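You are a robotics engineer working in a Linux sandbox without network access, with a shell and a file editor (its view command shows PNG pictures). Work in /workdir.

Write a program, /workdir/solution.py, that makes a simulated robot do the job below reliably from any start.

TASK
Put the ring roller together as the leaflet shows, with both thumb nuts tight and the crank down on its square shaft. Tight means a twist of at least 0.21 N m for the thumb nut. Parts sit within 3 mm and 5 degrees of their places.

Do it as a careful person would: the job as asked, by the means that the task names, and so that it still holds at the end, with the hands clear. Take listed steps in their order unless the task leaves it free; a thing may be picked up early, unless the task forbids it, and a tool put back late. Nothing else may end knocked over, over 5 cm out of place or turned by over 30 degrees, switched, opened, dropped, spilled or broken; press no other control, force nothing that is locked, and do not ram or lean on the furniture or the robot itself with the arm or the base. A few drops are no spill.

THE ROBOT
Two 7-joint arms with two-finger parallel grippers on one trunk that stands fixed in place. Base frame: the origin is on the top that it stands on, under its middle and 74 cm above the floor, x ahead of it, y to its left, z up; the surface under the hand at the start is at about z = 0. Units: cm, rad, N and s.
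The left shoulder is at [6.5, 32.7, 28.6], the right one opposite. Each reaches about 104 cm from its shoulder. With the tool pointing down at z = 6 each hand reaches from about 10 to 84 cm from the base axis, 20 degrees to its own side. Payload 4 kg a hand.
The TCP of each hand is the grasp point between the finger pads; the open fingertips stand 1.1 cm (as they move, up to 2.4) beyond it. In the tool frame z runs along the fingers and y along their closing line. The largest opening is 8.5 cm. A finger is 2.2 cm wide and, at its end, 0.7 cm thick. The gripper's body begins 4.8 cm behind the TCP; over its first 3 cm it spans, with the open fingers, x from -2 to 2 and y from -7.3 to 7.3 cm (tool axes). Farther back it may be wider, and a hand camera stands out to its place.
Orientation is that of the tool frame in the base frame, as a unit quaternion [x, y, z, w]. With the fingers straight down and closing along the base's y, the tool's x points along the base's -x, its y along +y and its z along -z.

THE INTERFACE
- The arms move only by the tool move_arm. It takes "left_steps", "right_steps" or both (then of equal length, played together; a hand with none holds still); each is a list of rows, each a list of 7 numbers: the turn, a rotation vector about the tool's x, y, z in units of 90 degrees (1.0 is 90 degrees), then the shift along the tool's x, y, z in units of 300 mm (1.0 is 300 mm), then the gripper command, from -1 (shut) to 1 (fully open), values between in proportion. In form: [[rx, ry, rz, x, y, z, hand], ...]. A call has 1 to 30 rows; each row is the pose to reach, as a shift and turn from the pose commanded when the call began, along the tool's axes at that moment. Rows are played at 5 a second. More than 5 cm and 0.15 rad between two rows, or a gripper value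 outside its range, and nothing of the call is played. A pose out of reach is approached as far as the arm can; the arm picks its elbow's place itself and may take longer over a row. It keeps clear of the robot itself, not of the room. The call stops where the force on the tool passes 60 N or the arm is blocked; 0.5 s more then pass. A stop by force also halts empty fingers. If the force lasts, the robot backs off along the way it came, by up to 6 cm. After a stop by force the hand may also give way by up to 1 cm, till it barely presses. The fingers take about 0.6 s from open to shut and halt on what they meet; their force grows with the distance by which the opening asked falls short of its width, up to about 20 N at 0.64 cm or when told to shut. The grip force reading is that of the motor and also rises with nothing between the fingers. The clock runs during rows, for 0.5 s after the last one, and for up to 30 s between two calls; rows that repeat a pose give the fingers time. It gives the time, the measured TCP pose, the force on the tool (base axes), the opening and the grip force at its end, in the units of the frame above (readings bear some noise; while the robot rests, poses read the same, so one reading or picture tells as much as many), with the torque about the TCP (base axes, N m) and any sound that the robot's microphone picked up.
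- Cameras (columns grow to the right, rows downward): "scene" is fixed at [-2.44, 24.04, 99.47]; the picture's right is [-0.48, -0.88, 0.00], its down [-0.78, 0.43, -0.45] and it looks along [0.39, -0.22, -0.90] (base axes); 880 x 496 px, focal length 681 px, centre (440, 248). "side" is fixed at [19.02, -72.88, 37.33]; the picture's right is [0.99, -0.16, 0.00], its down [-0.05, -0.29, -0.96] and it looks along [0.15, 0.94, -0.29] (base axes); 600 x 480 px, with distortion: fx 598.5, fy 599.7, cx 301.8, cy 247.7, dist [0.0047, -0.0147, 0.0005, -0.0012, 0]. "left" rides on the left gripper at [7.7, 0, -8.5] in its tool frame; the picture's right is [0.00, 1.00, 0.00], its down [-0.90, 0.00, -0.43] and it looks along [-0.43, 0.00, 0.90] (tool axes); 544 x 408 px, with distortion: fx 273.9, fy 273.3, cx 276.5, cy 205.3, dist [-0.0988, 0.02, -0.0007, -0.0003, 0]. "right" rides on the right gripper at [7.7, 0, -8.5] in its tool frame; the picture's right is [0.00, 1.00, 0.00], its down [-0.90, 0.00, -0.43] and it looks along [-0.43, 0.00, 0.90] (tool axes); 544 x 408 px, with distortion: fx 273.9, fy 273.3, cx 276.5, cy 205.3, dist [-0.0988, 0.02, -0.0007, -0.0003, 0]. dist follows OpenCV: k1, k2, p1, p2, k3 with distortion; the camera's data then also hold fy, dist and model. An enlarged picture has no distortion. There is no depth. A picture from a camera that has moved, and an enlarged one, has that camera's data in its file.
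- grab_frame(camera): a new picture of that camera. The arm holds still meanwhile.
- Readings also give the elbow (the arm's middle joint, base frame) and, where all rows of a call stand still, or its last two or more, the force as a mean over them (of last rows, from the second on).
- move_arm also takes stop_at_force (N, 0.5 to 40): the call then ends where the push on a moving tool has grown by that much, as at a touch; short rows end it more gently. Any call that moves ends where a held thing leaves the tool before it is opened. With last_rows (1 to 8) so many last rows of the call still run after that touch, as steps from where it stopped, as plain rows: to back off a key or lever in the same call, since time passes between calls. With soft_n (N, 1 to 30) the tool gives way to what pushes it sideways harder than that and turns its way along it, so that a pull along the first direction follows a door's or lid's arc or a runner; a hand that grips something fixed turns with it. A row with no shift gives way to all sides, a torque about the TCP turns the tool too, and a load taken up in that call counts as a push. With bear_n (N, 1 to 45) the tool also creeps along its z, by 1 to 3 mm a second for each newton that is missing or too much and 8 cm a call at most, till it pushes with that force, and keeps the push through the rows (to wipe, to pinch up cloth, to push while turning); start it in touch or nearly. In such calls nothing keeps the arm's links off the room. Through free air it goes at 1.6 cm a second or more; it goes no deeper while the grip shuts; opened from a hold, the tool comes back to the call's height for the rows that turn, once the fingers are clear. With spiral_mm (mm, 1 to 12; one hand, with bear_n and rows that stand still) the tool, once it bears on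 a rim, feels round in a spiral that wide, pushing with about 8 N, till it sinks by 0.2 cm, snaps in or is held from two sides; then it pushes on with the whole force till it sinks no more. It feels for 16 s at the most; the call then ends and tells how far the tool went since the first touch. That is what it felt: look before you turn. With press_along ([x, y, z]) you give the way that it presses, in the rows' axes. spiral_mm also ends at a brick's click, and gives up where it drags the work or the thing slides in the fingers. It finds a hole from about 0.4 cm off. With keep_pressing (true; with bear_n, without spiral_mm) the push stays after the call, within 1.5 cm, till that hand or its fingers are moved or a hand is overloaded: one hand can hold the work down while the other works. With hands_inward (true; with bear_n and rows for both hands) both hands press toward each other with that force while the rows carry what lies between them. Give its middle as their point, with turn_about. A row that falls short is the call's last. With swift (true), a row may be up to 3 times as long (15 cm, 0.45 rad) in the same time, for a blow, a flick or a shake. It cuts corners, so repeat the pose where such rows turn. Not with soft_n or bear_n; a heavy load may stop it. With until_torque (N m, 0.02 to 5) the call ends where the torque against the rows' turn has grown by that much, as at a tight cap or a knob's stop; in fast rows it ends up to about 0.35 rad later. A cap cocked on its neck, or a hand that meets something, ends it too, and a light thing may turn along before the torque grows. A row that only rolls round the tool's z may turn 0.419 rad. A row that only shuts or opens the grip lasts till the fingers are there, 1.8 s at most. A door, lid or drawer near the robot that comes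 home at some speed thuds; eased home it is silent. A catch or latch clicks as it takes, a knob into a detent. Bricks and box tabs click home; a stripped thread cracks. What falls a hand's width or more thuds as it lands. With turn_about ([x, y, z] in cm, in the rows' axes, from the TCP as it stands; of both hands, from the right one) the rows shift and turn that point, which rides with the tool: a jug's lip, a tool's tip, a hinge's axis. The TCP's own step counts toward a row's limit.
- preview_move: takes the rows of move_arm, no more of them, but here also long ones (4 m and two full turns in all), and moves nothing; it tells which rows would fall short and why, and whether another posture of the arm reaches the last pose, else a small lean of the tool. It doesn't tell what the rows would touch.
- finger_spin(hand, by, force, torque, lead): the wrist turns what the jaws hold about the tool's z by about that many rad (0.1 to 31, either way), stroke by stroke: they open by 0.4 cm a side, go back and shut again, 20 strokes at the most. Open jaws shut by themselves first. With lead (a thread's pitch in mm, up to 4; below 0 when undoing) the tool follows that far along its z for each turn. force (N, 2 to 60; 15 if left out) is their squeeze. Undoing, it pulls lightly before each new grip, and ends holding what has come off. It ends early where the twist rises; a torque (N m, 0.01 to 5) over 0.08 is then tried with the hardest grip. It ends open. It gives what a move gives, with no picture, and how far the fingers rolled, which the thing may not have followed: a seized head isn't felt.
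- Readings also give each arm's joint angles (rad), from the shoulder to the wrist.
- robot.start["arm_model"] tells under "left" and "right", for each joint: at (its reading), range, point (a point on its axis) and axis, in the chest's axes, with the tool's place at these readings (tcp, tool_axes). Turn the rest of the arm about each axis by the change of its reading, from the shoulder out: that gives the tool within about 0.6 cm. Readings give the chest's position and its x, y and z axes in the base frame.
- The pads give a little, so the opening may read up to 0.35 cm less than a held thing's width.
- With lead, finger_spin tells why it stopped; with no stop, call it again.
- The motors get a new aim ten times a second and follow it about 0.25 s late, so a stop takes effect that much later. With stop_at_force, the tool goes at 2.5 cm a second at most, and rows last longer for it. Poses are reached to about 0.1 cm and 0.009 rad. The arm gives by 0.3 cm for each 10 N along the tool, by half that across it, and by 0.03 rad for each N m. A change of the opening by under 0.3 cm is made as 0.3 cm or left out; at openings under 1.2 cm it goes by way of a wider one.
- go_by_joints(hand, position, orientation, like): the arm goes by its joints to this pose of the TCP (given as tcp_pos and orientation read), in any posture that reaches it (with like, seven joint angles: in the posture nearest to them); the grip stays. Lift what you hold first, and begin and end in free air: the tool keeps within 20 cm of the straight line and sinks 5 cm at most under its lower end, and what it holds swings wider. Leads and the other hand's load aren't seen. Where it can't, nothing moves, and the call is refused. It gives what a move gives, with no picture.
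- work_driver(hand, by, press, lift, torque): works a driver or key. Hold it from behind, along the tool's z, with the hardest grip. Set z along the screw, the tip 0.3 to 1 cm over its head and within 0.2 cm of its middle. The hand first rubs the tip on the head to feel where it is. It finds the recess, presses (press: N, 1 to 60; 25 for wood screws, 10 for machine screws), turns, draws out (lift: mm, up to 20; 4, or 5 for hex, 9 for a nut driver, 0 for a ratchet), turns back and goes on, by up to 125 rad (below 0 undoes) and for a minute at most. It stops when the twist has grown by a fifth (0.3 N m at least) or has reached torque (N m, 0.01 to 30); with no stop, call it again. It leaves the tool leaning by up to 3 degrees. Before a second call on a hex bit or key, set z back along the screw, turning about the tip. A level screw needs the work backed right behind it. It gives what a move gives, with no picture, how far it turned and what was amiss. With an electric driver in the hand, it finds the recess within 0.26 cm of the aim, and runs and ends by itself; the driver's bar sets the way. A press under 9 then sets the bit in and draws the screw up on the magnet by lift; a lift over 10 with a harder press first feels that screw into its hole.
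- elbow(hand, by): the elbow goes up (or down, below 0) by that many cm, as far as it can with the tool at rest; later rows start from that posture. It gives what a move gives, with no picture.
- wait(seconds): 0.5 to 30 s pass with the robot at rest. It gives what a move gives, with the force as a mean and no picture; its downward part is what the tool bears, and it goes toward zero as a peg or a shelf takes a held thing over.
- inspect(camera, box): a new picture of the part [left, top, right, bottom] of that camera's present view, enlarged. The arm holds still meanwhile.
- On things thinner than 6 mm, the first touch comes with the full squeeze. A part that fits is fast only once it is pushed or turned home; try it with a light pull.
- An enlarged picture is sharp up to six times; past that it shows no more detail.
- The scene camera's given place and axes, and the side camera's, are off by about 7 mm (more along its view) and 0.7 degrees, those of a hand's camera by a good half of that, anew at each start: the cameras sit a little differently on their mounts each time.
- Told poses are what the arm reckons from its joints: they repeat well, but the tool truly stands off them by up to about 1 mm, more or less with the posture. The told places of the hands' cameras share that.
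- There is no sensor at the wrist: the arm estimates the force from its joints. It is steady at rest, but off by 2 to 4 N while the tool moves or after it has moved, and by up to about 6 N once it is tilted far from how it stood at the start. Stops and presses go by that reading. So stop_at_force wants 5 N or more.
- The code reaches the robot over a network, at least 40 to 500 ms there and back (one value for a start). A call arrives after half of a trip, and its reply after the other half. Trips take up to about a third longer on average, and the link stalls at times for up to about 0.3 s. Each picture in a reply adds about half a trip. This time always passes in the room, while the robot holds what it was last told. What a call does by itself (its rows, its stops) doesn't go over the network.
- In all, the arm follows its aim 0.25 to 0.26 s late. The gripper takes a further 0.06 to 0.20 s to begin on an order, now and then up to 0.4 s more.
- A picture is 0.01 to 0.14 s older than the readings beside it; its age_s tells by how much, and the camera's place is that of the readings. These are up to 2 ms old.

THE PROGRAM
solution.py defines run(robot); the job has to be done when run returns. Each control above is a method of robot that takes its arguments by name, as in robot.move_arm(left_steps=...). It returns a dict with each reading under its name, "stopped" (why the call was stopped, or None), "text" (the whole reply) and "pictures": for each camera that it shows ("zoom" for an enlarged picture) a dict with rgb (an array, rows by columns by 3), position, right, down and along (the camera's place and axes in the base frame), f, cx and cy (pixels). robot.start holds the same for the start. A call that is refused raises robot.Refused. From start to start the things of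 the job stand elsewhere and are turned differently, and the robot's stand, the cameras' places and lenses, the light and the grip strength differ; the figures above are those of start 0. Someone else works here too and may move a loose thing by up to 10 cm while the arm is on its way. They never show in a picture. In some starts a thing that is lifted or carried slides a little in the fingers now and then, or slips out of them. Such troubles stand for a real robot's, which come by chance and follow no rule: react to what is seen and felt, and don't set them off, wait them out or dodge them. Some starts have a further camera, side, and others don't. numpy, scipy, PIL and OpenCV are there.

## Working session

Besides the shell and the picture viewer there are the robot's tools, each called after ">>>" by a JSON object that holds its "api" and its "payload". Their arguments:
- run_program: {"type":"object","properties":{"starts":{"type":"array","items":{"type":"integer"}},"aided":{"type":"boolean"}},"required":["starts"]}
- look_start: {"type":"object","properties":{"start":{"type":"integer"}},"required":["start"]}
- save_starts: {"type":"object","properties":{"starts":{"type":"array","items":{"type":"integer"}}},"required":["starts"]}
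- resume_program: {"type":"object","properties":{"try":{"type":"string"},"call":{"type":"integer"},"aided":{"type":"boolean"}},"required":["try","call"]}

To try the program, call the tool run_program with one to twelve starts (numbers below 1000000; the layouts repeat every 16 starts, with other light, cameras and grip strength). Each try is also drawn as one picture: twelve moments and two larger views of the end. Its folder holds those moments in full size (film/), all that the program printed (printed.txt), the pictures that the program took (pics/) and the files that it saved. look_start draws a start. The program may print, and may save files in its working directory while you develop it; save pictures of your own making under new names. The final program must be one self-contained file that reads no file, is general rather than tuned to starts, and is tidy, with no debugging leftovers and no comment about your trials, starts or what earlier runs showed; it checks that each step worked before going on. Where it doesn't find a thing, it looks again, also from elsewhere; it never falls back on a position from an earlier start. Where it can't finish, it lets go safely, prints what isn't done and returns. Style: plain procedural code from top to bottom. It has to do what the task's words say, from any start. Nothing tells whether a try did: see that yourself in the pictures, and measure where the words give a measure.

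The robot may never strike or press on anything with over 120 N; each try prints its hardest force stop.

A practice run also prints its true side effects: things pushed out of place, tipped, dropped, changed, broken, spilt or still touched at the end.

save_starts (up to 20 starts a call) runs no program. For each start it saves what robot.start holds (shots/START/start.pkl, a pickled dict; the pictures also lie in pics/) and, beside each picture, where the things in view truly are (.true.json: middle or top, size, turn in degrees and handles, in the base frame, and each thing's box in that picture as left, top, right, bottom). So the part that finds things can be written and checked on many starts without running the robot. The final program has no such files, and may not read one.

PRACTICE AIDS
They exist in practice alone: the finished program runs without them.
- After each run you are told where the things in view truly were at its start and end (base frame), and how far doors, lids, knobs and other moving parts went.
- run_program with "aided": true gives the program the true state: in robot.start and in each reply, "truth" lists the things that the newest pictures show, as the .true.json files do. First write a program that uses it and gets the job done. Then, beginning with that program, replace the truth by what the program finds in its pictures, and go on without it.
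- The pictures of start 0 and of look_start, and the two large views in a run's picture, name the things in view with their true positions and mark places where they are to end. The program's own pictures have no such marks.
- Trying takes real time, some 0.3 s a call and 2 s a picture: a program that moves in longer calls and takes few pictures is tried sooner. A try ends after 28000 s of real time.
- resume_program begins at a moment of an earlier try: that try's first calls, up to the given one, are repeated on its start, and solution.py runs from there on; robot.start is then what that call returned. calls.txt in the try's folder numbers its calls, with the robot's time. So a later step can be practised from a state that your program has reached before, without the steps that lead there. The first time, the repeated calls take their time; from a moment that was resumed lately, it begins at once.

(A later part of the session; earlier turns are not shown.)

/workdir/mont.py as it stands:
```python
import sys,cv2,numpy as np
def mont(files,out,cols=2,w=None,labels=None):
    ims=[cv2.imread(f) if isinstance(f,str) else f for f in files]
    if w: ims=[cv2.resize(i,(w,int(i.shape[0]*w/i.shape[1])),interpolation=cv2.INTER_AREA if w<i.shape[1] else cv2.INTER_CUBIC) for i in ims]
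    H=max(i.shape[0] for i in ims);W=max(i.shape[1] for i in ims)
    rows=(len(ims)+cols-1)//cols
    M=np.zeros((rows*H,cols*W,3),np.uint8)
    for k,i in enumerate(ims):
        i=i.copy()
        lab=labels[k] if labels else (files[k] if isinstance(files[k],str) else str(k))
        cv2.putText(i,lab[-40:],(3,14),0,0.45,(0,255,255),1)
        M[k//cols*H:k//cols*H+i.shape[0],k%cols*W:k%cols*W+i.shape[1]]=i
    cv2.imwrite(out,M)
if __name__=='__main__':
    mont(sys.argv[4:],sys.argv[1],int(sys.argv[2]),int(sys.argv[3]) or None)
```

```bash
cd /workdir && cat dev/tools.py dev/hook.py dev/lg dev/odd; ls dev
```

```text
import sys,pickle,json,glob,time,types
sys.path[:0]=['/workdir','/workdir/dev']
from lib import *
import lib
from mont import mont
np.set_printoptions(suppress=True,linewidth=200,precision=2)
NAME={'bridge plate':'bridge','bronze bush':'bush','crank':'crank','crank rest':'crank_rest','grooved roller':'roller','knurled drive roller':'drive','leaflet':'leaflet','roller rest':'roller_rest','thumb nut':'nut'}
def truth_of(s):
    seen={}
    for k in range(s%16,64,16):
        for f in glob.glob(f'/workdir/shots/{k}/pics/*.true.json'):
            for t in json.load(open(f))['things']:
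                if t['name'] in NAME: seen[(t['name'],tuple(np.round(np.array(t['centre'])/2)))]=t
    return list(seen.values())
def compare(things,truth):
    out=[];used=set()
    for t in truth:
        k=NAME.get(t['name'])
        if not k: continue
        c=[(norm(carried(x['place'],x['shape']['middle'])-t['centre']),i) for i,x in enumerate(things) if x['kind']==k]
        if c and min(c)[0]<4:
            d,i=min(c);used.add(i);x=things[i];tl=tilt(x['place'])
            if k=='roller': tl=min(tl,180-tl)
            out.append(f"{k}:{d:.1f}/q{x['quality']:.2f}"+(f"/TILT{tl:.0f}vs{t['tilt']}" if abs(tl-t['tilt'])>8 else ''))
        else: out.append(f"{k}:MISS")
    for i,x in enumerate(things):
        if i not in used and x['kind']!='plate': out.append(f"EXTRA {x['kind']}{x['place'][:2,3].round()}q{x['quality']:.2f}")
    return ' '.join(out)
def overlay(view,things,rgb,zoom=1,text=True):
    im=cv2.resize((255*(rgb[:,:,::-1]/255)**.8).astype(np.uint8),None,fx=zoom,fy=zoom,interpolation=cv2.INTER_CUBIC)
    im[cv2.resize(view['covered'],None,fx=zoom,fy=zoom,interpolation=cv2.INTER_NEAREST)>0,2]//=2
    for t in things:
        m=visible_marks(view,t['shape'],t['place'],[o for o in things if o is not t])
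        for q in m['pixels']*zoom-.5: cv2.circle(im,(int(q[0]*8),int(q[1]*8)),5,(255,255,0),-1,cv2.LINE_AA,3)
        if text and len(m['pixels']): cv2.putText(im,f"{t['kind']} {t.get('quality',0):.2f}",tuple((m['pixels'].mean(0)*zoom).astype(int).tolist()),0,.45,(0,0,255),1)
    return im
def bare_world(start):
    return dict(robot=types.SimpleNamespace(start=start),reading=start,shoulder=dict(left=np.array([6,33,28.57]),right=np.array([6,-33,28.57])),
       mount_error={c:np.eye(4) for c in start['pictures']},table_colour={})
def records(d):
    f=open(f'/workdir/runs/{d}/rec.pkl','rb');out=[]
    while True:
        try: n,k,r=pickle.load(f)
        except EOFError: break
        if 'refused' in r: continue
        out.append((n,k,r))
    return out
def unpack(r):
    r=dict(r)
    if 'pictures' in r: r['pictures']={c:dict(p,rgb=cv2.imdecode(p['rgb'],1)) for c,p in r['pictures'].items()}
    return r
def fat(x):
    if isinstance(x,dict):
        x={k:fat(v) for k,v in x.items()}
        if 'kind' in x: x['shape']=SHAPES[x['kind']]
    if isinstance(x,list): return [fat(v) for v in x]
    return x
def world_of(d,name='world.pkl'): return fat(pickle.load(open(f'/workdir/runs/{d}/{name}','rb')))
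def view_at(w,recs,n):
    w['reading']=next(r for _,_,r in recs[n::-1] if 'left_tcp_pos' in r)
    p=unpack(recs[n][2])['pictures']['zoom']
    return make_view(w,recs[n][1]['camera'],p),p['rgb']
def brief(t): return '%s%s t%.0f h%.0f q%.2f s%.2f'%(t['kind'],middle_of(t),tilt(t['place']),heading(t['place']),t['quality'],t.get('share',0))


# ======================= DEV HOOK =======================
import pickle as _pk, time as _tm, sys as _sys, traceback as _tb
np.set_printoptions(suppress=True, linewidth=220, precision=2)
_LOG = []
_W = {}
def dlog(*a):
    line = '[%6.1f] ' % _W.get('clock', 0) + ' '.join(str(x) for x in a)
    _LOG.append(line)
    open('log.txt', 'a').write(line + '\n')
class _Rec:
    def __init__(self, robot):
        self._r = robot; self.start = robot.start; self.Refused = robot.Refused; self.n = 0
        self.f = open('rec.pkl', 'wb'); self._save('start', {}, robot.start)
    def _save(self, name, kw, r):
        r = dict(r)
        if 'pictures' in r:
            r['pictures'] = {c: dict(p, rgb=cv2.imencode('.png', p['rgb'])[1]) for c, p in r['pictures'].items()}
        _pk.dump((name, kw, r), self.f); self.f.flush()
    def __getattr__(self, name):
        def call(**kw):
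            try:
                r = getattr(self._r, name)(**kw)
            except self.Refused as e:
                dlog('REFUSED', name, e); self._save(name, kw, dict(refused=str(e))); raise
            self.n += 1
            if r.get('stopped'): r['text'] = r['text'].replace(r['stopped'], '')
            self._save(name, kw, r)
            _W['clock'] = r.get('clock', _W.get('clock', 0)); _W['truth'] = r.get('truth') or _W.get('truth')
            extra = [l for l in r['text'].split('\n') if l.strip() and not l.startswith(('left_', 'right_', 'chest', 'clock')) and 'joints allow a turn' not in l]
            h = 'left' if 'left_steps' in kw or kw.get('hand') == 'left' else 'right'
            if name == 'inspect':
                dlog('#%d' % self.n, 'inspect', kw)
            elif h + '_tcp_pos' in r:
                dlog('#%d' % self.n, name, h, len(kw.get(h + '_steps', [])), {k: v for k, v in kw.items() if 'steps' not in k} or '', 'p', r[h + '_tcp_pos'], 'w', r[h + '_gripper_width'],
                     'F', r[h + '_force'], 'Mz', r[h + '_moment'][2], 'q', np.round(r[h + '_joint angles'], 1), (r['stopped'] or '')[:90], ' | '.join(extra)[:500])
            else:
                dlog('#%d' % self.n, name, ' | '.join(extra)[:400])
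            return r
        return call
def _brief(t):
    return '%s%s t%.0f h%.0f q%.2f s%.2f' % (t['kind'], middle_of(t), tilt(t['place']), heading(t['place']), t['quality'], t.get('share', 0))
def _state(world):
    return {k: v for k, v in world.items() if k != 'robot'}
def _slim(x):
    if isinstance(x, dict): return {k: _slim(v) for k, v in x.items() if k not in ('shape', 'robot', 'pictures')}
    if isinstance(x, list): return [_slim(v) for v in x]
    return x
def _fat(x):
    if isinstance(x, dict):
        x = {k: _fat(v) for k, v in x.items()}
        if 'kind' in x: x['shape'] = SHAPES[x['kind']]
    if isinstance(x, list): return [_fat(v) for v in x]
    return x
def _trace(name, after=None):
    f = globals()[name]
    def g(*a, **k):
        t0 = _tm.process_time(); r = f(*a, **k)
        dlog('  <' + name + '>', 'cpu %.1f' % (_tm.process_time() - t0), after(r, *a, **k) if after else r)
        return r
    globals()[name] = g
_wake = wake
def wake(robot):
    _W['world'] = _wake(_Rec(robot)); return _W['world']
_trace('search', lambda r, *a: [_brief(t) for t in r])
_se = settle
def settle(*a):
    r = _se(*a)
    if r['quality'] > .4 and r['share'] > .3 or _sys._getframe(1).f_code.co_name == 'notice': dlog('  <settle>', _sys._getframe(1).f_code.co_name, _brief(r))
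    return r
_trace('find_leaflet', lambda r, *a: _brief(r))
_trace('calibrate', lambda r, w: (r, w['plate'][:3, 3], heading(w['plate']), {c: untwist(e) * (57, 57, 57, 1, 1, 1) for c, e in w['mount_error'].items()}))
_trace('survey', lambda r, w, n: [_brief(t) for t in w['things'] if t['kind'] in n])
_trace('best_plan', lambda p, w, t, *a: p and '%s %s c%.1f open%.1f w%.1f g%s tilt %.0f/%.0f goal%s t%.0f h%.0f' % (t['kind'], p['hand'], p['cost'], p['opening'] or 0, p['width'], p['grasp'][:3, 3],
       tilt(t['place'] @ p['grasp'] @ DOWN), tilt(p['goal'] @ p['grasp'] @ DOWN), p['goal'][:3, 3], tilt(p['goal']), heading(p['goal'])))
_trace('plate_shift', lambda r, w, *a: untwist(inv(w['plate']) @ r @ w['plate']) * (57, 57, 57, 1, 1, 1))
_trace('offset', lambda r, g, p: (np.array(r), (inv(g) @ p)[:2, 3], 'h %.1f' % heading(inv(g) @ p)))
_trace('confirm', lambda r, w, p: (r, _brief(p)))
for _n in ('pick', 'close_on', 'lower_onto_seat', 'set_aside', 'set_down', 'run_down', 'tighten', 'turn_crank'): _trace(_n)
_trace('read_square', lambda r, w, c: heading(inv(w['plate']) @ seated(w, 'drive')['place']))
_rd, _ti = run_down, tighten
def run_down(world):
    if not _W['cfg'].get('quick'): return _rd(world)
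    n = world['held']; stroke(world, n['hand'], 1.2, .03); n['goal'] = raised(n['goal'], .83); return True
def tighten(world):
    return bool(_W['cfg'].get('quick')) or _ti(world)
_mh = measure_held
def measure_held(world):
    g = world['held']['grasp']; _W['sight'] = []; r = _mh(world)
    dlog('  <measure_held>', r, 'change in tool frame', untwist(inv(world['held']['grasp']) @ g) * (57, 57, 57, 1, 1, 1), np.array(_W['sight'])); return r
_si = sighting
def sighting(*a):
    r = _si(*a); _W.setdefault('sight', []).append(r['quality']); return r
_fp = fit_part
def fit_part(world, name, seat):
    k = next(i for i, (n, s) in enumerate(STEPS) if s is seat)
    if k < _W.get('skip', 0): return True
    if k >= _W.get('until', 99): return False
    n = world['robot'].n
    _pk.dump((k, _slim(world)), open('w_%d.pkl' % n, 'wb'))
    dlog('=== STEP', k, name, 'after call', n); print('step', k, name, 'call', n, 'clock', _W.get('clock'))
    return _fp(world, name, seat)
_fly = fly
_RNG = np.random.default_rng()
def fly(world, hand, goal):
    h = world['held']; p = _W['cfg'].get('drop', 0); done = _W.setdefault('dropped', [])
    if not (h and h['hand'] == hand and p and h['kind'] not in done and h['kind'] in _W['cfg'].get('kinds', PARTS) and _RNG.random() < p): return _fly(world, hand, goal)
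    done.append(h['kind']); T = tool_place(world, hand)
    rows = rows_between(T, route(world, hand, T, goal, tool_points(world, hand)), 4.5)[:26]
    k = int(_RNG.integers(1, len(rows) + 1)); rows = (rows + rows[-1:] * 3)[:k + 3]; st = steps(world, hand, rows)
    for r in st[k - 1:]: r[6] = min(1., 2 * (h['width'] + 2.5) / OPEN - 1)
    dlog('!!! DROP', h['kind'], 'at', rows[k][:3, 3])
    world['reading'] = world['robot'].move_arm(**{hand + '_steps': st}); grip(world, hand, 0)
    return False
_run = run
def run(robot):
    import json as _js, os as _os
    cfg = _js.load(open('/workdir/dev/cfg.json')) if _os.path.exists('/workdir/dev/cfg.json') else {}
    _W['until'] = cfg.get('until', 99); _W['cfg'] = cfg; t0 = _tm.time()
    if robot.start.get('clock') != 0:
        k, w = _pk.load(open('/workdir/runs/' + cfg['resume'], 'rb')); w = _fat(w); w['robot'] = _Rec(robot); _W['world'] = w; _W['skip'] = k
        w['robot'].n = int(cfg['resume'].split('_')[-1][:-4])
        globals().update(wake=lambda r: w, clear_view=lambda w: 0, find_bench=lambda w: 1, calibrate=lambda w: 1)
    try:
        _run(robot)
    finally:
        _pk.dump(_slim(_W['world']), open('world.pkl', 'wb')); print('clock', _W.get('clock'), 'real %.0f' % (_tm.time() - t0))
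#!/bin/bash
# lg RUN from-pattern [to-pattern] [width]: log without settle lines
sed -n "/$2/,/${3:-NEVERMATCH}/p" /workdir/runs/$1/log.txt | grep -v -e '<settle>' -e 'inspect {' -e '<search> cpu [0-9.]* \[\]' | sed -e 's/move_arm/mv/; s/stopped in row \([0-9]*\) ([a-z]* hand): /STOP\1 /; s/the force on the tool changed by as much as was asked.*/touch/; s/cpu [0-9.]* //; s/stop_at_force/saf/; s/, .press_along.: [^}]*//' | cut -c1-${4:-200}
#!/bin/bash
# odd RUN..: the unusual lines of the logs
for r in "$@"; do echo "=========== $r"; dev/lg $r '#1 ' '' 400 | grep -E 'DROP|False|STOP|stopped|out of reach|go_by|REFUSED|set_aside|spiral|None$|STEP|finger_spin|thud|sound|crack|click' | grep -v '<set_down>' | sed -e 's/=== STEP \([0-9]\) \([a-z]*\).*/S\1 \2/' -e 's/ w [0-9.]* F / F /' | cut -c1-${W:-190}; done
__pycache__
build.sh
cfg.json
cls.py
colstat.py
dims.py
dims1.py
dims2.py
dims3.py
dims4.py
hook.py
leaf.py
leaf2.py
lg
lib.py
m0.py
mk_worlds.py
odd
pics.py
rect.py
replay.py
src_before_tidy
sub.py
t_align.py
t_c2.py
t_c3.py
t_crank.py
t_dbg.py
t_drop.py
t_dry.py
t_flip.py
t_hand.py
t_logic.py
t_noise.py
t_nut.py
t_nut2.py
t_plan.py
t_q.py
t_r.py
t_s1.py
t_scene.py
t_search.py
t_thick.py
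t_tr.py
t_v.py
t_w.py
t_w2.py
t_w3.py
tools.py
worlds.pkl
x_joints.py
x_survey.py
x_zooms.py
```

```bash
cd /workdir && cat src/20_shapes.py src/30_views.py src/40_fit.py; cat dev/pics.py dev/replay.py
```

```text
# ---------------------------------------------------------------- shapes

PAINTS = ("green", "steel", "dark", "bronze", "yellow", "red", "wood", "hole")


def edge_marks(start, end, first_normal, second_normal, spacing):
    """Points along an edge: place, direction, the normals of both faces, and the length each stands for."""
    length = norm(end - start)
    count = max(1, round(length / spacing))
    return [np.r_[start + (end - start) * (k + 0.5) / count, (end - start) / length, first_normal, second_normal,
                  length / count] for k in range(count)]


def solid(paint, corners, spacing=0.3):
    """A convex piece of a thing."""
    hull = ConvexHull(corners)
    normals = hull.equations[:, :3]
    marks = []
    for face, neighbours in enumerate(hull.neighbors):
        for corner, other in enumerate(neighbours):
            if other > face and normals[face] @ normals[other] < 0.9999:
                ends = hull.points[np.delete(hull.simplices[face], corner)]
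                marks += edge_marks(*ends, normals[face], normals[other], spacing)
    middle = hull.points.mean(0)
    return dict(paint=paint, corners=hull.points[hull.vertices], marks=np.array(marks), middle=middle,
                radius=norm(hull.points - middle, axis=1).max(), planes=np.unique(hull.equations.round(5), axis=0))


def ring(radius, z, x=0.0, y=0.0, sides=32):
    """A level polygon whose mean radius is the given one; four sides give a square of that half width."""
    angles = (np.arange(sides) + 0.5) * 2 * np.pi / sides
    radius *= np.sqrt(2) if sides == 4 else 2 / (1 + np.cos(np.pi / sides))
    return np.c_[x + radius * np.cos(angles), y + radius * np.sin(angles), np.full(sides, z)]


def lathe(paint, profile, x=0.0, y=0.0, sides=32):
    return solid(paint, np.vstack([ring(radius, z, x, y, sides) for radius, z in profile]))


def block(paint, xs, ys, zs, spacing=0.3):
    return solid(paint, list(product(xs, ys, zs)), spacing)


def model(solids, holes=(), blur=0.04):
    """A thing's shape: convex pieces, rims of holes as (corners, 1 if it opens upward else -1), and its edges' blur."""
    marks = [piece["marks"] for piece in solids]
    for corners, side in holes:
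        facing = np.array([0.0, 0.0, side])
        marks.append(np.vstack([edge_marks(a, b, facing, facing, 0.2)
                                for a, b in zip(corners, np.roll(corners, 1, axis=0))]))
    paints = [PAINTS.index(piece["paint"]) for piece in solids] + [PAINTS.index("hole")] * len(holes)
    corners = np.vstack([piece["corners"] for piece in solids])
    middle = (corners.min(0) + corners.max(0)) / 2
    return dict(solids=solids, holes=holes, marks=np.vstack(marks), corners=corners, middle=middle, blur=blur,
                paints=np.repeat(paints, [len(m) for m in marks]), radius=norm(corners - middle, axis=1).max())


def touches(shape, points, margin):
    """Whether any of these points, given in the shape's frame, lies in it or within the margin of it."""
    return any(((points @ piece["planes"][:, :3].T + piece["planes"][:, 3]).max(1) < margin).any()
               for piece in shape["solids"])


def middle_of(thing):
    return carried(thing["place"], thing["shape"]["middle"])


# ---------------------------------------------------------------- pictures

def camera_place(picture):
    axes = Rotation.from_matrix(np.c_[picture["right"], picture["down"], picture["along"]]).as_matrix()
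    return pose(picture["position"], axes)


def lens_of(picture):
    return dict(f=picture["f"], centre=np.array([picture["cx"], picture["cy"]]), size=picture["rgb"].shape[1::-1])


def project(view, points):
    local = (points - view["place"][:3, 3]) @ view["place"][:3, :3]
    return view["centre"] + view["f"] * local[..., :2] / np.maximum(local[..., 2:], 0.5)


def depth(view, points):
    return (points - view["place"][:3, 3]) @ view["place"][:3, 2]


def on_level(view, pixel, height):
    """The point at this height that the pixel shows."""
    eye, ray = view["place"][:3, 3], view["place"][:3, :3] @ np.r_[(pixel - view["centre"]) / view["f"], 1]
    return eye + ray * (height - eye[2]) / min(ray[2], -0.05)


def pick_pixels(image, pixels, outside=0):
    """The image's values at these pixels, or the given value where they lie outside it."""
    columns, rows = np.floor(pixels).astype(int).T
    inside = (columns >= 0) & (columns < image.shape[1]) & (rows >= 0) & (rows < image.shape[0])
    return np.where(inside, image[rows * inside, columns * inside], outside).T


def fill_hull(image, pixels, value):
    hull = cv2.convexHull((np.clip(pixels - 0.5, -20000, 20000) * 16).astype(np.int32))
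    cv2.fillConvexPoly(image, hull, value, cv2.LINE_8, 4)


def grown(image, radius):
    size = 2 * round(radius) + 1
    return cv2.dilate(image, cv2.getStructuringElement(cv2.MORPH_ELLIPSE, (size, size)))


def painted(view, shape, place):
    """The thing drawn as this view would show it: one more than the number of the paint, or 0 beside it."""
    labels = np.zeros(view["size"][::-1], np.uint8)
    eye = carried(inv(place), view["place"][:3, 3])
    for piece in sorted(shape["solids"], key=lambda piece: norm(piece["middle"] - eye) + 3 * piece["radius"])[::-1]:
        corners = carried(place, piece["corners"])
        if depth(view, corners).max() > 1:
            fill_hull(labels, project(view, corners), PAINTS.index(piece["paint"]) + 1)
    for corners, side in shape["holes"]:
        if side * (eye[2] - corners[0, 2]) > 0:
            fill_hull(labels, project(view, carried(place, corners)), len(PAINTS))
    return labels


def paint_maps(colour):
    """How well each pixel matches each paint, from its colour against that of the table."""
    redder, greener, lighter = np.moveaxis(colour, 2, 0)
    warmer = 0.45 * redder + 0.89 * greener
    green = ramp(0.4 * np.minimum(greener, 0) - redder, 0.08, 0.24)
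    red = ramp(redder - 0.6 * np.maximum(greener, 0), 0.2, 0.5)
    rich, gold = ramp(greener, 0.28, 0.5), ramp(greener - 4 * redder, -0.15, 0.15)
    grey, black = ramp(-warmer, 0.04, 0.11), ramp(-lighter, 0.9, 1.3) * ramp(warmer, 0.08, -0.02)
    return dict(green=green, red=red, yellow=rich * gold * (1 - green), bronze=rich * (1 - gold) * (1 - red),
                wood=ramp(warmer, 0.07, 0.15) * ramp(redder, 0.04, 0.1) * (1 - rich) * (1 - red),
                steel=np.maximum(grey, black) * (1 - green),
                dark=np.maximum(grey * ramp(-lighter, -0.1, 0.4), black) * (1 - green))


def make_view(world, camera, picture):
    """A picture with its camera's true place, its paints, and masks of what the robot hides in it."""
    rgb = cv2.GaussianBlur(picture["rgb"].astype(np.float32), (0, 0), 0.8)
    told = camera_place(picture)
    view = dict(lens_of(picture), told=told, place=told @ world["mount_error"][camera], fingers=[],
                blind=np.zeros(rgb.shape[:2], np.uint8), tones=np.dstack([-2 * np.diff(rgb, axis=2), rgb.mean(2)]))
    ball = np.vstack([np.roll(ring(1, 0, sides=8), shift, axis=1) for shift in range(3)])
    for *middle, radius in robot_balls(world, camera):
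        if depth(view, np.array(middle)) > radius:
            fill_hull(view["blind"], project(view, middle + radius * ball), 1)
    view["covered"] = view["blind"].copy()
    if camera in HANDS:
        width = opening(world, camera)
        fingers = model([block("dark", *box, 9) for box in finger_boxes(width) + body_boxes(width)[:2]])
        view["fingers"] = [dict(shape=fingers, place=tool_place(world, camera))]
        view["covered"] |= grown(painted(view, fingers, tool_place(world, camera)), view["f"] / 50).astype(bool)
    logs = np.log(rgb + 4)
    colour = np.dstack([-np.diff(logs, axis=2), logs.mean(2)])
    if camera not in world["table_colour"]:
        table = project(view, np.array(list(product(range(12, 50), range(-55, 56), [0]))))
        columns, rows = table[pick_pixels(view["covered"], table, 1) == 0].astype(int).T
        samples = colour[rows, columns] if len(rows) > 200 else np.vstack(colour)
        world["table_colour"][camera] = np.median(samples, axis=0)
    view["paints"] = paint_maps(colour - world["table_colour"][camera])
    return view


def look(world, camera, target=None, radius=None):
    """A new view from this camera: all it sees, or an enlarged one of the ball round the target."""
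    carrier = tool_place(world, camera) if camera in HANDS else pose()
    lens = dict(world["lens"][camera], place=carrier @ world["mount"][camera] @ world["mount_error"][camera])
    size = np.array(lens["size"])
    low, high = np.zeros(2), size
    if target is not None:
        share = np.clip(2 * radius * lens["f"] / max(depth(lens, target), 1) / size[1], 0.17, 1)
        low = np.clip(project(lens, target) - share * size / 2, 0, (1 - share) * size)
        high = low + share * size
    reply = world["robot"].inspect(camera=camera, box=[int(value) for value in (*low, *high)])
    return make_view(world, camera, reply["pictures"]["zoom"])


# ---------------------------------------------------------------- laying a model over a picture

FINE = (("edge", 0.25), ("edge", 0.17), ("edge", 0.11), ("edge", 0.07), ("edge", 0.04))
BY_PAINT = (("paint", 1.2), ("paint", 0.9), ("paint", 0.6), ("paint", 0.4), ("edge", 0.17))
BY_EDGES = (("shift", 1.1), ("shift", 0.5), ("edge", 0.17))
FROM_AFAR = (("paint", 2.5), ("paint", 2.0)) + BY_PAINT
ON_LEVEL = (0.006, 0.006, 0.3, 2, 2, 0.03)
ANY_WAY = (0.3, 0.3, 0.3, 2, 2, 1.5)


def hidden(shape, points, eye):
    """Which points the shape hides from the eye, all in the shape's frame."""
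    result = np.zeros(len(points), bool)
    rays = eye - points
    for piece in shape["solids"]:
        near = norm(np.cross(piece["middle"] - points, rays), axis=1) < piece["radius"] * norm(rays, axis=1)
        normals, offsets = piece["planes"][:, :3].T, piece["planes"][:, 3]
        slopes = rays[near] @ normals
        crossings = -(points[near] @ normals + offsets + 0.015) / np.where(np.abs(slopes) < 1e-9, 1e-9, slopes)
        result[near] |= np.where(slopes < 0, crossings, 0).max(1) < np.where(slopes >= 0, crossings, 1).min(1)
    return result


def visible_marks(view, shape, place, others):
    """The points on a thing's edges that this view would show, and their share of those on its near side."""
    eye = carried(inv(place), view["place"][:3, 3])
    marks = shape["marks"]
    sight = unit(eye - marks[:, :3])
    first, second = (sight * marks[:, 6:9]).sum(1), (sight * marks[:, 9:12]).sum(1)
    outline = (first > 0) != (second > 0)
    hole = shape["paints"] == PAINTS.index("hole")
    crease = (np.minimum(first, second) > 0.1) & (((marks[:, 6:9] * marks[:, 9:12]).sum(1) < 0.87) | hole)
    chosen = np.flatnonzero(outline | crease)
    chosen = chosen[~hidden(shape, marks[chosen, :3], eye)]
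    whole = marks[chosen, 12].sum()
    points = carried(place, marks[chosen, :3])
    shown = (pick_pixels(view["blind"], project(view, points), 1) == 0) & (depth(view, points) > 1)
    for other in view["fingers"] + others:
        back = inv(other["place"])
        shown[shown] = ~hidden(other["shape"], carried(back, points[shown]), carried(back, view["place"][:3, 3]))
    chosen, points = chosen[shown], points[shown]
    pixels = project(view, points)
    along = project(view, points + 0.01 * marks[chosen, 3:6] @ place[:3, :3].T) - pixels
    outward = project(view, points + 0.01 * (marks[chosen, 6:9] + marks[chosen, 9:12]) @ place[:3, :3].T) - pixels
    normals = unit(along[:, ::-1] * (1, -1))
    normals *= np.where((normals * outward).sum(1, keepdims=True) < 0, -1, 1)
    scale = view["f"] / max(depth(view, carried(place, shape["middle"])), 1)
    lengths = marks[chosen, 12] * norm(along, axis=1) * 100 / scale
    return dict(points=points, pixels=pixels, normals=normals, scale=scale, paints=shape["paints"][chosen],
                lengths=lengths, weights=lengths * (0.3 + 0.7 * outline + 1.7 * hole)[chosen], outline=outline[chosen],
                share=marks[chosen, 12].sum() / max(whole, 1e-6))


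def across(image, marks, steps, aside=0.0):
    """The image's values along each mark's normal."""
    normals = marks["normals"]
    pixels = (marks["pixels"] + aside * normals[:, ::-1] * (1, -1))[:, None] + steps[:, None] * normals[:, None]
    return cv2.remap(image, (pixels - 0.5).astype(np.float32), None, cv2.INTER_LINEAR, borderMode=cv2.BORDER_REPLICATE)


def edges_across(view, marks, reach):
    """For each pixel along each mark's normal: how clear an edge lies there, and its exact offset."""
    steps = np.arange(-int(reach) - 2, int(reach) + 3)
    tones = np.mean([across(view["tones"], marks, steps, aside) for aside in (-1.5, 0, 1.5)], axis=0)
    slope = norm(np.gradient(tones, axis=1), axis=2) / (tones[..., 2].mean(1, keepdims=True) + 20)
    before, at, after = slope[:, :-2], slope[:, 1:-1], slope[:, 2:]
    between = np.clip(0.5 * (before - after) / (before - 2 * at + after - 1e-9), -0.5, 0.5)
    return ((at >= before) & (at > after)) * at ** 2 / (at ** 2 + 0.03 ** 2), steps[1:-1] + between


def edge_offsets(view, marks, reach):
    """How many pixels beside each mark the picture has its edge, and how clear that edge is."""
    clear, offsets = edges_across(view, marks, 2.5 * reach)
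    best = np.arange(len(clear)), (clear * np.exp(-0.5 * (offsets / reach) ** 2)).argmax(1)
    return offsets[best], clear[best]


def shift_offsets(view, marks, reach):
    """The offsets that come of shifting all the marks together to where most of them lie on edges."""
    clear = cv2.GaussianBlur(edges_across(view, marks, 1.5 * reach)[0], (2 * int(reach / 4) + 3, 1), reach / 14 + 0.5)
    offsets = marks["normals"] @ np.transpose(list(product(np.linspace(-reach, reach, 25), repeat=2)))
    votes = np.take_along_axis(clear, np.round(offsets).astype(int) + clear.shape[1] // 2, axis=1)
    return offsets[:, (marks["weights"] @ votes).argmax()], 3 * np.ones(len(clear))


def paint_offsets(view, marks, reach, labels, unknown):
    """How many pixels of its paint the picture has too many at each mark of the outline."""
    steps = np.linspace(-reach, reach, 21)
    drawn = across(labels.astype(np.float32), marks, steps)
    known = (across(unknown, marks, steps) == 0) & (drawn % 1 == 0)
    offsets = np.zeros(len(drawn))
    for paint in set(marks["paints"][marks["outline"]]):
        seen = across(view["paints"][PAINTS[paint]], marks, steps)
        excess = (seen - (drawn == paint + 1)) * known * np.isin(drawn, (0, paint + 1))
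        offsets[marks["paints"] == paint] = excess.sum(1)[marks["paints"] == paint] * reach / 10
    return offsets, (marks["outline"] & (drawn[:, 13] != marks["paints"] + 1)) * known.mean(1)


def in_line(view, shape, place, others):
    """Those of the others that may overlap the thing in this view."""
    def cone(shape, place):
        ray = carried(place, shape["middle"]) - view["place"][:3, 3]
        return unit(ray), np.arcsin(min((shape["radius"] + 1) / norm(ray), 1))

    ray, half = cone(shape, place)
    cones = [cone(other["shape"], other["place"]) for other in others]
    return [other for other, (its_ray, its_half) in zip(others, cones) if ray @ its_ray > np.cos(half + its_half)]


def unknown_pixels(view, others, shape):
    """Where the robot or another thing could hide this shape or pass for it; the plate's green cannot."""
    unknown = view["covered"].copy()
    for other in others:
        labels = painted(view, other["shape"], other["place"])
        unknown |= labels > (other["shape"] is SHAPES["plate"] and shape is not SHAPES["plate"])
    return unknown


def fit(view, shape, place, spread, stages, others=(), axes=np.eye(3)):
    """The place near the given one at which the model matches the view best.

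    The spread says how far it may turn about, and shift along, each of the axes.
    """
    start, others = place, in_line(view, shape, place, others)
    to_axes = np.kron(np.eye(2), axes.T) / np.array(spread)[:, None]
    stiffness = to_axes.T @ to_axes
    unknown = unknown_pixels(view, others, shape) if stages[0][0] == "paint" else None
    for cue, reach in stages:
        marks = visible_marks(view, shape, place, others)
        if len(marks["points"]) < 10:
            break
        reach = max(max(reach, shape["blur"]) * marks["scale"], 1.2)
        if cue == "paint":
            offsets, weights = paint_offsets(view, marks, reach, painted(view, shape, place), unknown)
        else:
            offsets, weights = (edge_offsets if cue == "edge" else shift_offsets)(view, marks, reach)
        middle = carried(place, shape["middle"])
        shifts = np.stack([((project(view, marks["points"] + 0.01 * axis) - marks["pixels"]) * marks["normals"]).sum(1)
                           for axis in np.eye(3)], axis=1) * 100
        slopes = np.c_[np.cross(marks["points"] - middle, shifts), shifts]
        gone = np.r_[untwist(place @ inv(start))[:3], middle - carried(start, shape["middle"])]
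        step = np.zeros(6)
        for _ in range(4):
            trust = 2 * weights * marks["lengths"] / (reach ** 2 + 3 * (offsets - slopes @ step) ** 2)
            step = np.linalg.solve(slopes.T @ (trust[:, None] * slopes) + stiffness,
                                   slopes.T @ (trust * offsets) - stiffness @ gone)
        place = about(middle, twist(step)) @ place
    return place


def paint_match(view, shape, place, others):
    """How much more of the thing's main paint there is inside its outline than just outside."""
    labels = painted(view, shape, place)
    left, top, width, height = cv2.boundingRect(labels)
    if not width:
        return 0.0
    area = np.s_[max(top - 9, 0):top + height + 9, max(left - 9, 0):left + width + 9]
    labels, known = labels[area], unknown_pixels(view, others, shape)[area] == 0
    main = np.bincount(labels.ravel(), minlength=len(PAINTS) + 1)[1:-1].argmax()
    paint = view["paints"][PAINTS[main]][area]
    margin = min(0.5 * view["f"] / max(depth(view, place[:3, 3]), 1), 9)
    inside, beside = (labels == main + 1) & known, (grown(labels, margin) > 0) & (labels == 0) & known
    return max(paint[inside].sum() / (inside.sum() + 1) - paint[beside].sum() / (beside.sum() + 1), 0)


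def edge_match(view, shape, place, others):
    """How well the model's edges lie on the picture's (0 to 1), and how much of the thing is in sight."""
    marks = visible_marks(view, shape, place, others)
    if len(marks["points"]) < 10:
        return 0.0, 0.0
    reach = max(shape["blur"] * marks["scale"], 0.8)
    offsets, clear = edge_offsets(view, marks, reach)
    return np.average(np.sqrt(clear) * np.exp(-0.5 * (offsets / reach) ** 2), weights=marks["weights"]), marks["share"]


def sighting(view, name, place, others):
    """What is kept about a thing: where it is, how well that matches the view, and how closely it was seen."""
    shape = SHAPES[name]
    others = in_line(view, shape, place, others)
    edges, share = edge_match(view, shape, place, others)
    return dict(kind=name, shape=shape, place=place, share=share, seated=False,
                quality=edges * (0.25 + 0.75 * paint_match(view, shape, place, others)) ** 0.3,
                scale=view["f"] / max(depth(view, place[:3, 3]), 1))


def measure(view, name, place, spread, others, ways=(BY_PAINT, BY_EDGES)):
    """The best sighting of the thing near this place, over its look-alike turns and these ways of fitting."""
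    shape, spins = SHAPES[name], KINDS[name]["spins"]
    others = in_line(view, shape, place, others)
    sightings = []
    for stages in ways:
        near = fit(view, shape, place, spread, stages, others)
        spun = [near @ turn("z", spin) for spin in spins]
        near = max(spun, key=lambda each: edge_match(view, shape, each, others)[0])
        sightings.append(sighting(view, name, fit(view, shape, near, spread, FINE[1:], others), others))
        if sightings[-1]["quality"] > 0.75:
            break
    return best_of(sightings)


def best_of(sightings):
    return max(sightings, key=lambda seen: seen["quality"])


"""pics.py RUN out cols width call.. : montage of the pictures recorded at these calls (numbers as in log.txt)"""
import sys,pickle,cv2,re
sys.path.insert(0,'/workdir')
from mont import mont
run,out,cols,w=sys.argv[1:5];want=list(map(int,sys.argv[5:]))
n=int(re.search(r'#(\d+) ',open('/workdir/runs/%s/log.txt'%run).read()).group(1))-2
f=open('/workdir/runs/%s/rec.pkl'%run,'rb');ims=[];lab=[]
while 1:
    try: name,kw,r=pickle.load(f)
    except EOFError: break
    if 'refused' in r: continue
    n+=1
    if n in want:
        for c,p in r.get('pictures',{}).items():
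            if name=='inspect' and c!='zoom': continue
            ims.append(cv2.imdecode(p['rgb'],1)[:,:,::-1].copy());lab.append('%d %s'%(n,kw.get('camera',c)))
mont(ims,out,int(cols),int(w),lab);print(lab)
"""replay.py RUN wcall call..: reruns fit_part offline with the run's own code and draws the sightings at these calls"""
from tools import *
import importlib.util
d=sys.argv[1];n0=int(sys.argv[2]);want=list(map(int,sys.argv[3:]));R=records(d)
src=open(f'/workdir/runs/{d}/solution.py').read().split('# ======================= DEV HOOK')[0]
G={};exec(compile(src,'sol','exec'),G)
def fat2(x):
    if isinstance(x,dict):
        x={k:fat2(v) for k,v in x.items()}
        if 'kind' in x: x['shape']=G['SHAPES'][x['kind']]
    if isinstance(x,list): return [fat2(v) for v in x]
    return x
k,w=pickle.load(open(f'/workdir/runs/{d}/w_{n0}.pkl','rb'));w=fat2(w)
class Done(Exception): pass
class Rob:
    n=n0
    def __getattr__(s,name):
        def call(**kw):
            flush()
            s.n+=1
            if s.n>max(want) or s.n>=len(R): raise Done
            assert R[s.n][0]==name,(s.n,name,R[s.n][0])
            return unpack(R[s.n][2])
        return call
w['robot']=Rob();ims=[];labs=[];cur=[]
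si=G['sighting']
def sighting2(view,name,place,others):
    r=si(view,name,place,others)
    if w['robot'].n in want: cur.append((view,r,others))
    return r
G['sighting']=sighting2
def flush():
    if not cur: return
    n=w['robot'].n;first=cur[0][1]['kind'];v,r,o=max([c for c in cur if c[1]['kind']==first],key=lambda c:c[1]['quality'])
    im=(255*(unpack(R[n][2])['pictures']['zoom']['rgb'][:,:,::-1]/255)**.7).astype(np.uint8);z=900/im.shape[1];im=cv2.resize(im,None,fx=z,fy=z,interpolation=cv2.INTER_CUBIC)
    m=G['visible_marks'](v,r['shape'],r['place'],o)
    for q in m['pixels']*z-.5: cv2.circle(im,(int(q[0]*8),int(q[1]*8)),6,(255,255,0),-1,cv2.LINE_AA,3)
    ims.append(im);labs.append('%d %s'%(n,brief(r)));print(labs[-1]);cur.clear()
try: G['fit_part'](w,*G['STEPS'][k])
except Done: pass
flush();mont(ims,'/workdir/v/a.png',2,None,labs)
```

```bash
cd /workdir && python dev/pics.py 022_start101 v/a.png 1 880 0 2>&1 | tail -3; dev/lg 022_start101 '#1 ' | head -30; ls runs | wc -l; ls runs/022_start101; ls shots | wc -l; ls shots/0 shots/0/pics
```

```text
['0 scene', '0 right', '0 left', '0 side']
[   1.0] #1 mv left 1  p [42.05, 62.34, 32.55] w 8.52 F [0.1, 0.1, -0.1] Mz -0.07 q [-0.4  0.4  0.4  1.3 -0.1  1.4 -2.3]  
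[   5.0] #2 mv left 15  p [19.98, 64.0, 32.44] w 8.52 F [0.7, -0.9, -0.1] Mz 0.1 q [-0.9  0.1  0.3  1.7 -0.   1.3  0.1]  
[   6.1] #3 mv right 1  p [37.23, 5.23, 32.56] w 8.52 F [3.7, 0.0, -0.7] Mz 0.03 q [ 0.9  0.4 -0.   1.2  0.   1.5  2.3]  
[  11.7] #4 mv right 22  p [34.87, -46.98, 32.52] w 8.52 F [3.3, -0.7, 0.9] Mz 0.0 q [ 0.2  0.   0.7  1.8 -0.   1.3  0.7]  
[  14.7] #5 mv right 10  p [19.94, -64.0, 32.51] w 8.52 F [3.1, 2.0, -0.2] Mz -0.04 q [-0.1  0.1  1.2  1.7 -0.1  1.4  0.2]  
[  14.7]   <find_leaflet> leaflet[55.6   7.02 13.3 ] t0 h172 q12.78 s0.00
[  14.7]   <search> ['plate[30.65 16.07  4.73] t0 h-0 q0.80 s1.00']
[  14.7]   <calibrate> (False, array([30.66, 16.1 ,  0.  ]), np.float64(-0.09292635885013388), {'scene': array([0., 0., 0., 0., 0., 0.]), 'right': array([0., 0., 0., 0., 0., 0.]), 'left': array([0., 0
[  14.7]   <set_down> None
56
calls.txt
film
film.png
log.txt
pics
printed.txt
rec.pkl
solution.py
world.pkl
42
shots/0:
pics
start.pkl

shots/0/pics:
000_left.json
000_left.png
000_left.true.json
000_right.json
000_right.png
000_right.true.json
000_scene.json
000_scene.png
000_scene.true.json
000_side.json
000_side.png
000_side.true.json
```

```bash
cd /workdir && python dev/pics.py 022_start101 v/a.png 1 1100 6 ; ls runs; cat dev/t_scene.py | head -40; for s in 0 1 2 3 4 5 6 7 8 9 10 11 12 13 14 15; do python - <<E
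import json,glob
seen=None
for k in range($s,64,16):
  for f in glob.glob(f'/workdir/shots/{k}/pics/*scene.true.json'):
    for t in json.load(open(f))['things']:
        if t['name']=='leaflet': seen=t
print($s,seen and {k:seen[k] for k in seen if k in('centre','turn','size','yaw')})
E
done
```

```text
['6 scene']
002_start1
003_start10
005_start10
006_start0
006_start13
008_start1
008_start12
008_start14
008_start5
009_start2
009_start8
010_start8
011_start2
011_start8
012_start0
012_start12
012_start13
012_start5
013_start0
014_start64
014_start70
014_start77
014_start78
015_start65
015_start71
015_start75
015_start79
016_start83
016_start84
016_start89
016_start90
017_start66
017_start67
017_start68
017_start72
018_start64
018_start66
018_start67
018_start68
018_start70
018_start77
019_start77
020_start70
021_start70
022_start101
022_start102
022_start103
022_start104
022_start107
022_start108
022_start109
022_start110
022_start111
022_start96
022_start97
022_start98
from tools import *
ims=[]
for s in map(int,sys.argv[1:]):
    st=pickle.load(open(f'/workdir/shots/{s}/start.pkl','rb'));w=bare_world(st);t0=time.time()
    v=make_view(w,'scene',st['pictures']['scene']);t1=time.time()
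    lf=find_leaflet([v]);t2=time.time()
    pl=search(v,['green'],[lf]);t3=time.time()
    th=search(v,SMALL_PAINTS,[lf]+pl);t4=time.time()
    print(s,'t %.1f %.1f %.1f %.1f'%(t1-t0,t2-t1,t3-t2,t4-t3),[(p['place'][:3,3].round(1).tolist(),round(heading(p['place'])),round(p['quality'],2)) for p in pl],compare([lf]+th,truth_of(s)))
    ims.append(overlay(v,[lf]+pl+th,st['pictures']['scene']['rgb']))
mont(ims[:6],'/workdir/v/a.png',2,None,sys.argv[1:])
0 {'centre': [60.5, 13.5, 13.3], 'size': [42.0, 19.3, 26.5], 'yaw': -82.0}
1 {'centre': [62.8, -3.3, 13.3], 'size': [42.0, 19.3, 26.5], 'yaw': -90.0}
2 {'centre': [62.3, -1.9, 13.3], 'size': [42.0, 19.3, 26.5], 'yaw': -85.0}
3 {'centre': [60.4, -16.2, 13.3], 'size': [42.0, 19.3, 26.5], 'yaw': -97.0}
4 {'centre': [61.9, 4.1, 13.3], 'size': [42.0, 19.3, 26.5], 'yaw': -92.0}
5 {'centre': [60.7, 6.0, 13.3], 'size': [42.0, 19.3, 26.5], 'yaw': -84.0}
6 {'centre': [60.9, 2.4, 13.3], 'size': [42.0, 19.3, 26.5], 'yaw': -88.0}
7 {'centre': [58.5, -1.7, 13.3], 'size': [42.0, 19.3, 26.5], 'yaw': -78.0}
8 {'centre': [60.2, 1.0, 13.3], 'size': [42.0, 19.3, 26.5], 'yaw': -99.0}
9 {'centre': [61.7, 25.2, 13.3], 'size': [42.0, 19.3, 26.5], 'yaw': -86.0}
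10 {'centre': [53.4, 3.2, 13.3], 'size': [42.0, 19.3, 26.5], 'yaw': -90.0}
11 {'centre': [64.4, 28.5, 13.3], 'size': [42.0, 19.3, 26.5], 'yaw': -87.0}
12 {'centre': [55.4, 5.5, 13.3], 'size': [42.0, 19.3, 26.5], 'yaw': -95.0}
13 {'centre': [57.6, -8.3, 13.3], 'size': [42.0, 19.3, 26.5], 'yaw': -94.0}
14 None
15 {'centre': [61.3, 16.2, 13.3], 'size': [42.0, 19.3, 26.5], 'yaw': -86.0}
```

View /workdir/v/a.png

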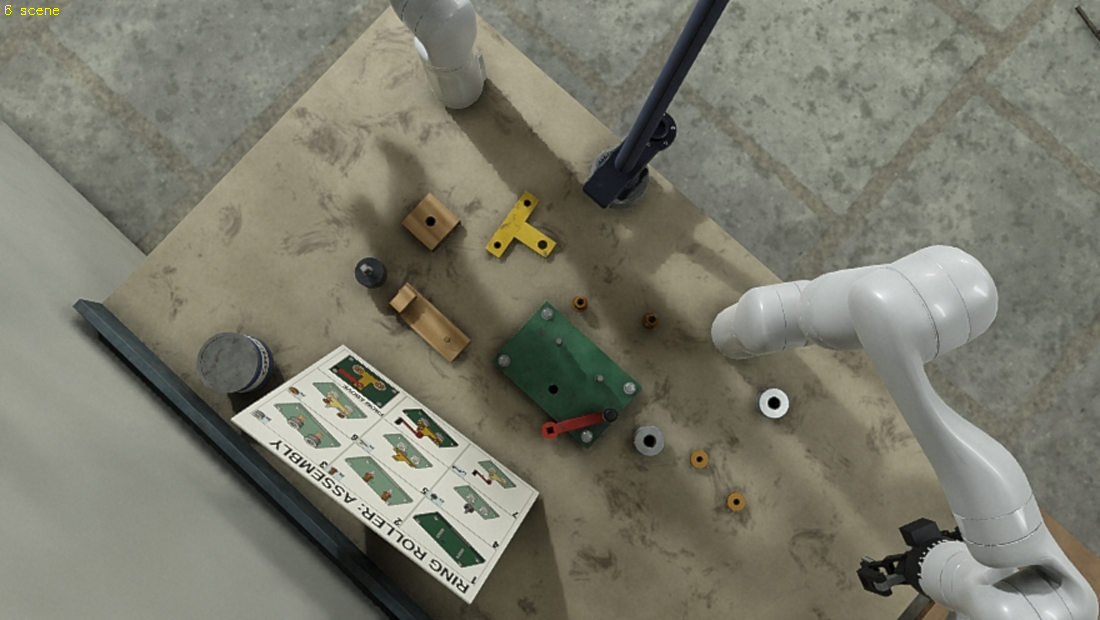

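>>> {"api": "save_starts", "payload": {"starts": [200,201,202,203,204,205,206,207,208,209,210,211,212,213,214,215,216,217,218,219]}}

```text
shots/200: start.pkl, pics/000_scene.true.json, pics/000_right.true.json, pics/000_left.true.json, pics/000_side.true.json
shots/201: start.pkl, pics/000_scene.true.json, pics/000_right.true.json, pics/000_left.true.json, pics/000_side.true.json
shots/202: start.pkl, pics/000_scene.true.json, pics/000_right.true.json, pics/000_left.true.json, pics/000_side.true.json
shots/203: start.pkl, pics/000_scene.true.json, pics/000_right.true.json, pics/000_left.true.json, pics/000_side.true.json
shots/204: start.pkl, pics/000_scene.true.json, pics/000_right.true.json, pics/000_left.true.json, pics/000_side.true.json
shots/205: start.pkl, pics/000_scene.true.json, pics/000_right.true.json, pics/000_left.true.json, pics/000_side.true.json
shots/206: start.pkl, pics/000_scene.true.json, pics/000_right.true.json, pics/000_left.true.json, pics/000_side.true.json
shots/207: start.pkl, pics/000_scene.true.json, pics/000_right.true.json, pics/000_left.true.json, pics/000_side.true.json
shots/208: start.pkl, pics/000_scene.true.json, pics/000_right.true.json, pics/000_left.true.json, pics/000_side.true.json
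shots/209: start.pkl, pics/000_scene.true.json, pics/000_right.true.json, pics/000_left.true.json, pics/000_side.true.json
shots/210: start.pkl, pics/000_scene.true.json, pics/000_right.true.json, pics/000_left.true.json, pics/000_side.true.json
shots/211: start.pkl, pics/000_scene.true.json, pics/000_right.true.json, pics/000_left.true.json, pics/000_side.true.json
shots/212: start.pkl, pics/000_scene.true.json, pics/000_right.true.json, pics/000_left.true.json, pics/000_side.true.json
shots/213: start.pkl, pics/000_scene.true.json, pics/000_right.true.json, pics/000_left.true.json, pics/000_side.true.json
shots/214: start.pkl, pics/000_scene.true.json, pics/000_right.true.json, pics/000_left.true.json, pics/000_side.true.json
shots/215: start.pkl, pics/000_scene.true.json, pics/000_right.true.json, pics/000_left.true.json, pics/000_side.true.json
shots/216: start.pkl, pics/000_scene.true.json, pics/000_right.true.json, pics/000_left.true.json, pics/000_side.true.json
shots/217: start.pkl, pics/000_scene.true.json, pics/000_right.true.json, pics/000_left.true.json, pics/000_side.true.json
shots/218: start.pkl, pics/000_scene.true.json, pics/000_right.true.json, pics/000_left.true.json, pics/000_side.true.json
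shots/219: start.pkl, pics/000_scene.true.json, pics/000_right.true.json, pics/000_left.true.json, pics/000_side.true.json
```

>>> {"api": "save_starts", "payload": {"starts": [220,221,222,223,224,225,226,227,228,229,230,231,232,233,234,235,236,237,238,239]}}

```text
shots/220: start.pkl, pics/000_scene.true.json, pics/000_right.true.json, pics/000_left.true.json, pics/000_side.true.json
shots/221: start.pkl, pics/000_scene.true.json, pics/000_right.true.json, pics/000_left.true.json, pics/000_side.true.json
shots/222: start.pkl, pics/000_scene.true.json, pics/000_right.true.json, pics/000_left.true.json, pics/000_side.true.json
shots/223: start.pkl, pics/000_scene.true.json, pics/000_right.true.json, pics/000_left.true.json, pics/000_side.true.json
shots/224: start.pkl, pics/000_scene.true.json, pics/000_right.true.json, pics/000_left.true.json, pics/000_side.true.json
shots/225: start.pkl, pics/000_scene.true.json, pics/000_right.true.json, pics/000_left.true.json, pics/000_side.true.json
shots/226: start.pkl, pics/000_scene.true.json, pics/000_right.true.json, pics/000_left.true.json, pics/000_side.true.json
shots/227: start.pkl, pics/000_scene.true.json, pics/000_right.true.json, pics/000_left.true.json, pics/000_side.true.json
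shots/228: start.pkl, pics/000_scene.true.json, pics/000_right.true.json, pics/000_left.true.json, pics/000_side.true.json
shots/229: start.pkl, pics/000_scene.true.json, pics/000_right.true.json, pics/000_left.true.json, pics/000_side.true.json
shots/230: start.pkl, pics/000_scene.true.json, pics/000_right.true.json, pics/000_left.true.json, pics/000_side.true.json
shots/231: start.pkl, pics/000_scene.true.json, pics/000_right.true.json, pics/000_left.true.json, pics/000_side.true.json
shots/232: start.pkl, pics/000_scene.true.json, pics/000_right.true.json, pics/000_left.true.json, pics/000_side.true.json
shots/233: start.pkl, pics/000_scene.true.json, pics/000_right.true.json, pics/000_left.true.json, pics/000_side.true.json
shots/234: start.pkl, pics/000_scene.true.json, pics/000_right.true.json, pics/000_left.true.json, pics/000_side.true.json
shots/235: start.pkl, pics/000_scene.true.json, pics/000_right.true.json, pics/000_left.true.json, pics/000_side.true.json
shots/236: start.pkl, pics/000_scene.true.json, pics/000_right.true.json, pics/000_left.true.json, pics/000_side.true.json
shots/237: start.pkl, pics/000_scene.true.json, pics/000_right.true.json, pics/000_left.true.json, pics/000_side.true.json
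shots/238: start.pkl, pics/000_scene.true.json, pics/000_right.true.json, pics/000_left.true.json, pics/000_side.true.json
shots/239: start.pkl, pics/000_scene.true.json, pics/000_right.true.json, pics/000_left.true.json, pics/000_side.true.json
```

>>> {"api": "save_starts", "payload": {"starts": [240,241,242,243,244,245,246,247,248,249,250,251,252,253,254,255,256,257,258,259]}}

```text
shots/240: start.pkl, pics/000_scene.true.json, pics/000_right.true.json, pics/000_left.true.json, pics/000_side.true.json
shots/241: start.pkl, pics/000_scene.true.json, pics/000_right.true.json, pics/000_left.true.json, pics/000_side.true.json
shots/242: start.pkl, pics/000_scene.true.json, pics/000_right.true.json, pics/000_left.true.json, pics/000_side.true.json
shots/243: start.pkl, pics/000_scene.true.json, pics/000_right.true.json, pics/000_left.true.json, pics/000_side.true.json
shots/244: start.pkl, pics/000_scene.true.json, pics/000_right.true.json, pics/000_left.true.json, pics/000_side.true.json
shots/245: start.pkl, pics/000_scene.true.json, pics/000_right.true.json, pics/000_left.true.json, pics/000_side.true.json
shots/246: start.pkl, pics/000_scene.true.json, pics/000_right.true.json, pics/000_left.true.json, pics/000_side.true.json
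shots/247: start.pkl, pics/000_scene.true.json, pics/000_right.true.json, pics/000_left.true.json, pics/000_side.true.json
shots/248: start.pkl, pics/000_scene.true.json, pics/000_right.true.json, pics/000_left.true.json, pics/000_side.true.json
shots/249: start.pkl, pics/000_scene.true.json, pics/000_right.true.json, pics/000_left.true.json, pics/000_side.true.json
shots/250: start.pkl, pics/000_scene.true.json, pics/000_right.true.json, pics/000_left.true.json, pics/000_side.true.json
shots/251: start.pkl, pics/000_scene.true.json, pics/000_right.true.json, pics/000_left.true.json, pics/000_side.true.json
shots/252: start.pkl, pics/000_scene.true.json, pics/000_right.true.json, pics/000_left.true.json, pics/000_side.true.json
shots/253: start.pkl, pics/000_scene.true.json, pics/000_right.true.json, pics/000_left.true.json, pics/000_side.true.json
shots/254: start.pkl, pics/000_scene.true.json, pics/000_right.true.json, pics/000_left.true.json, pics/000_side.true.json
shots/255: start.pkl, pics/000_scene.true.json, pics/000_right.true.json, pics/000_left.true.json, pics/000_side.true.json
shots/256: start.pkl, pics/000_scene.true.json, pics/000_right.true.json, pics/000_left.true.json, pics/000_side.true.json
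shots/257: start.pkl, pics/000_scene.true.json, pics/000_right.true.json, pics/000_left.true.json, pics/000_side.true.json
shots/258: start.pkl, pics/000_scene.true.json, pics/000_right.true.json, pics/000_left.true.json, pics/000_side.true.json
shots/259: start.pkl, pics/000_scene.true.json, pics/000_right.true.json, pics/000_left.true.json, pics/000_side.true.json
```

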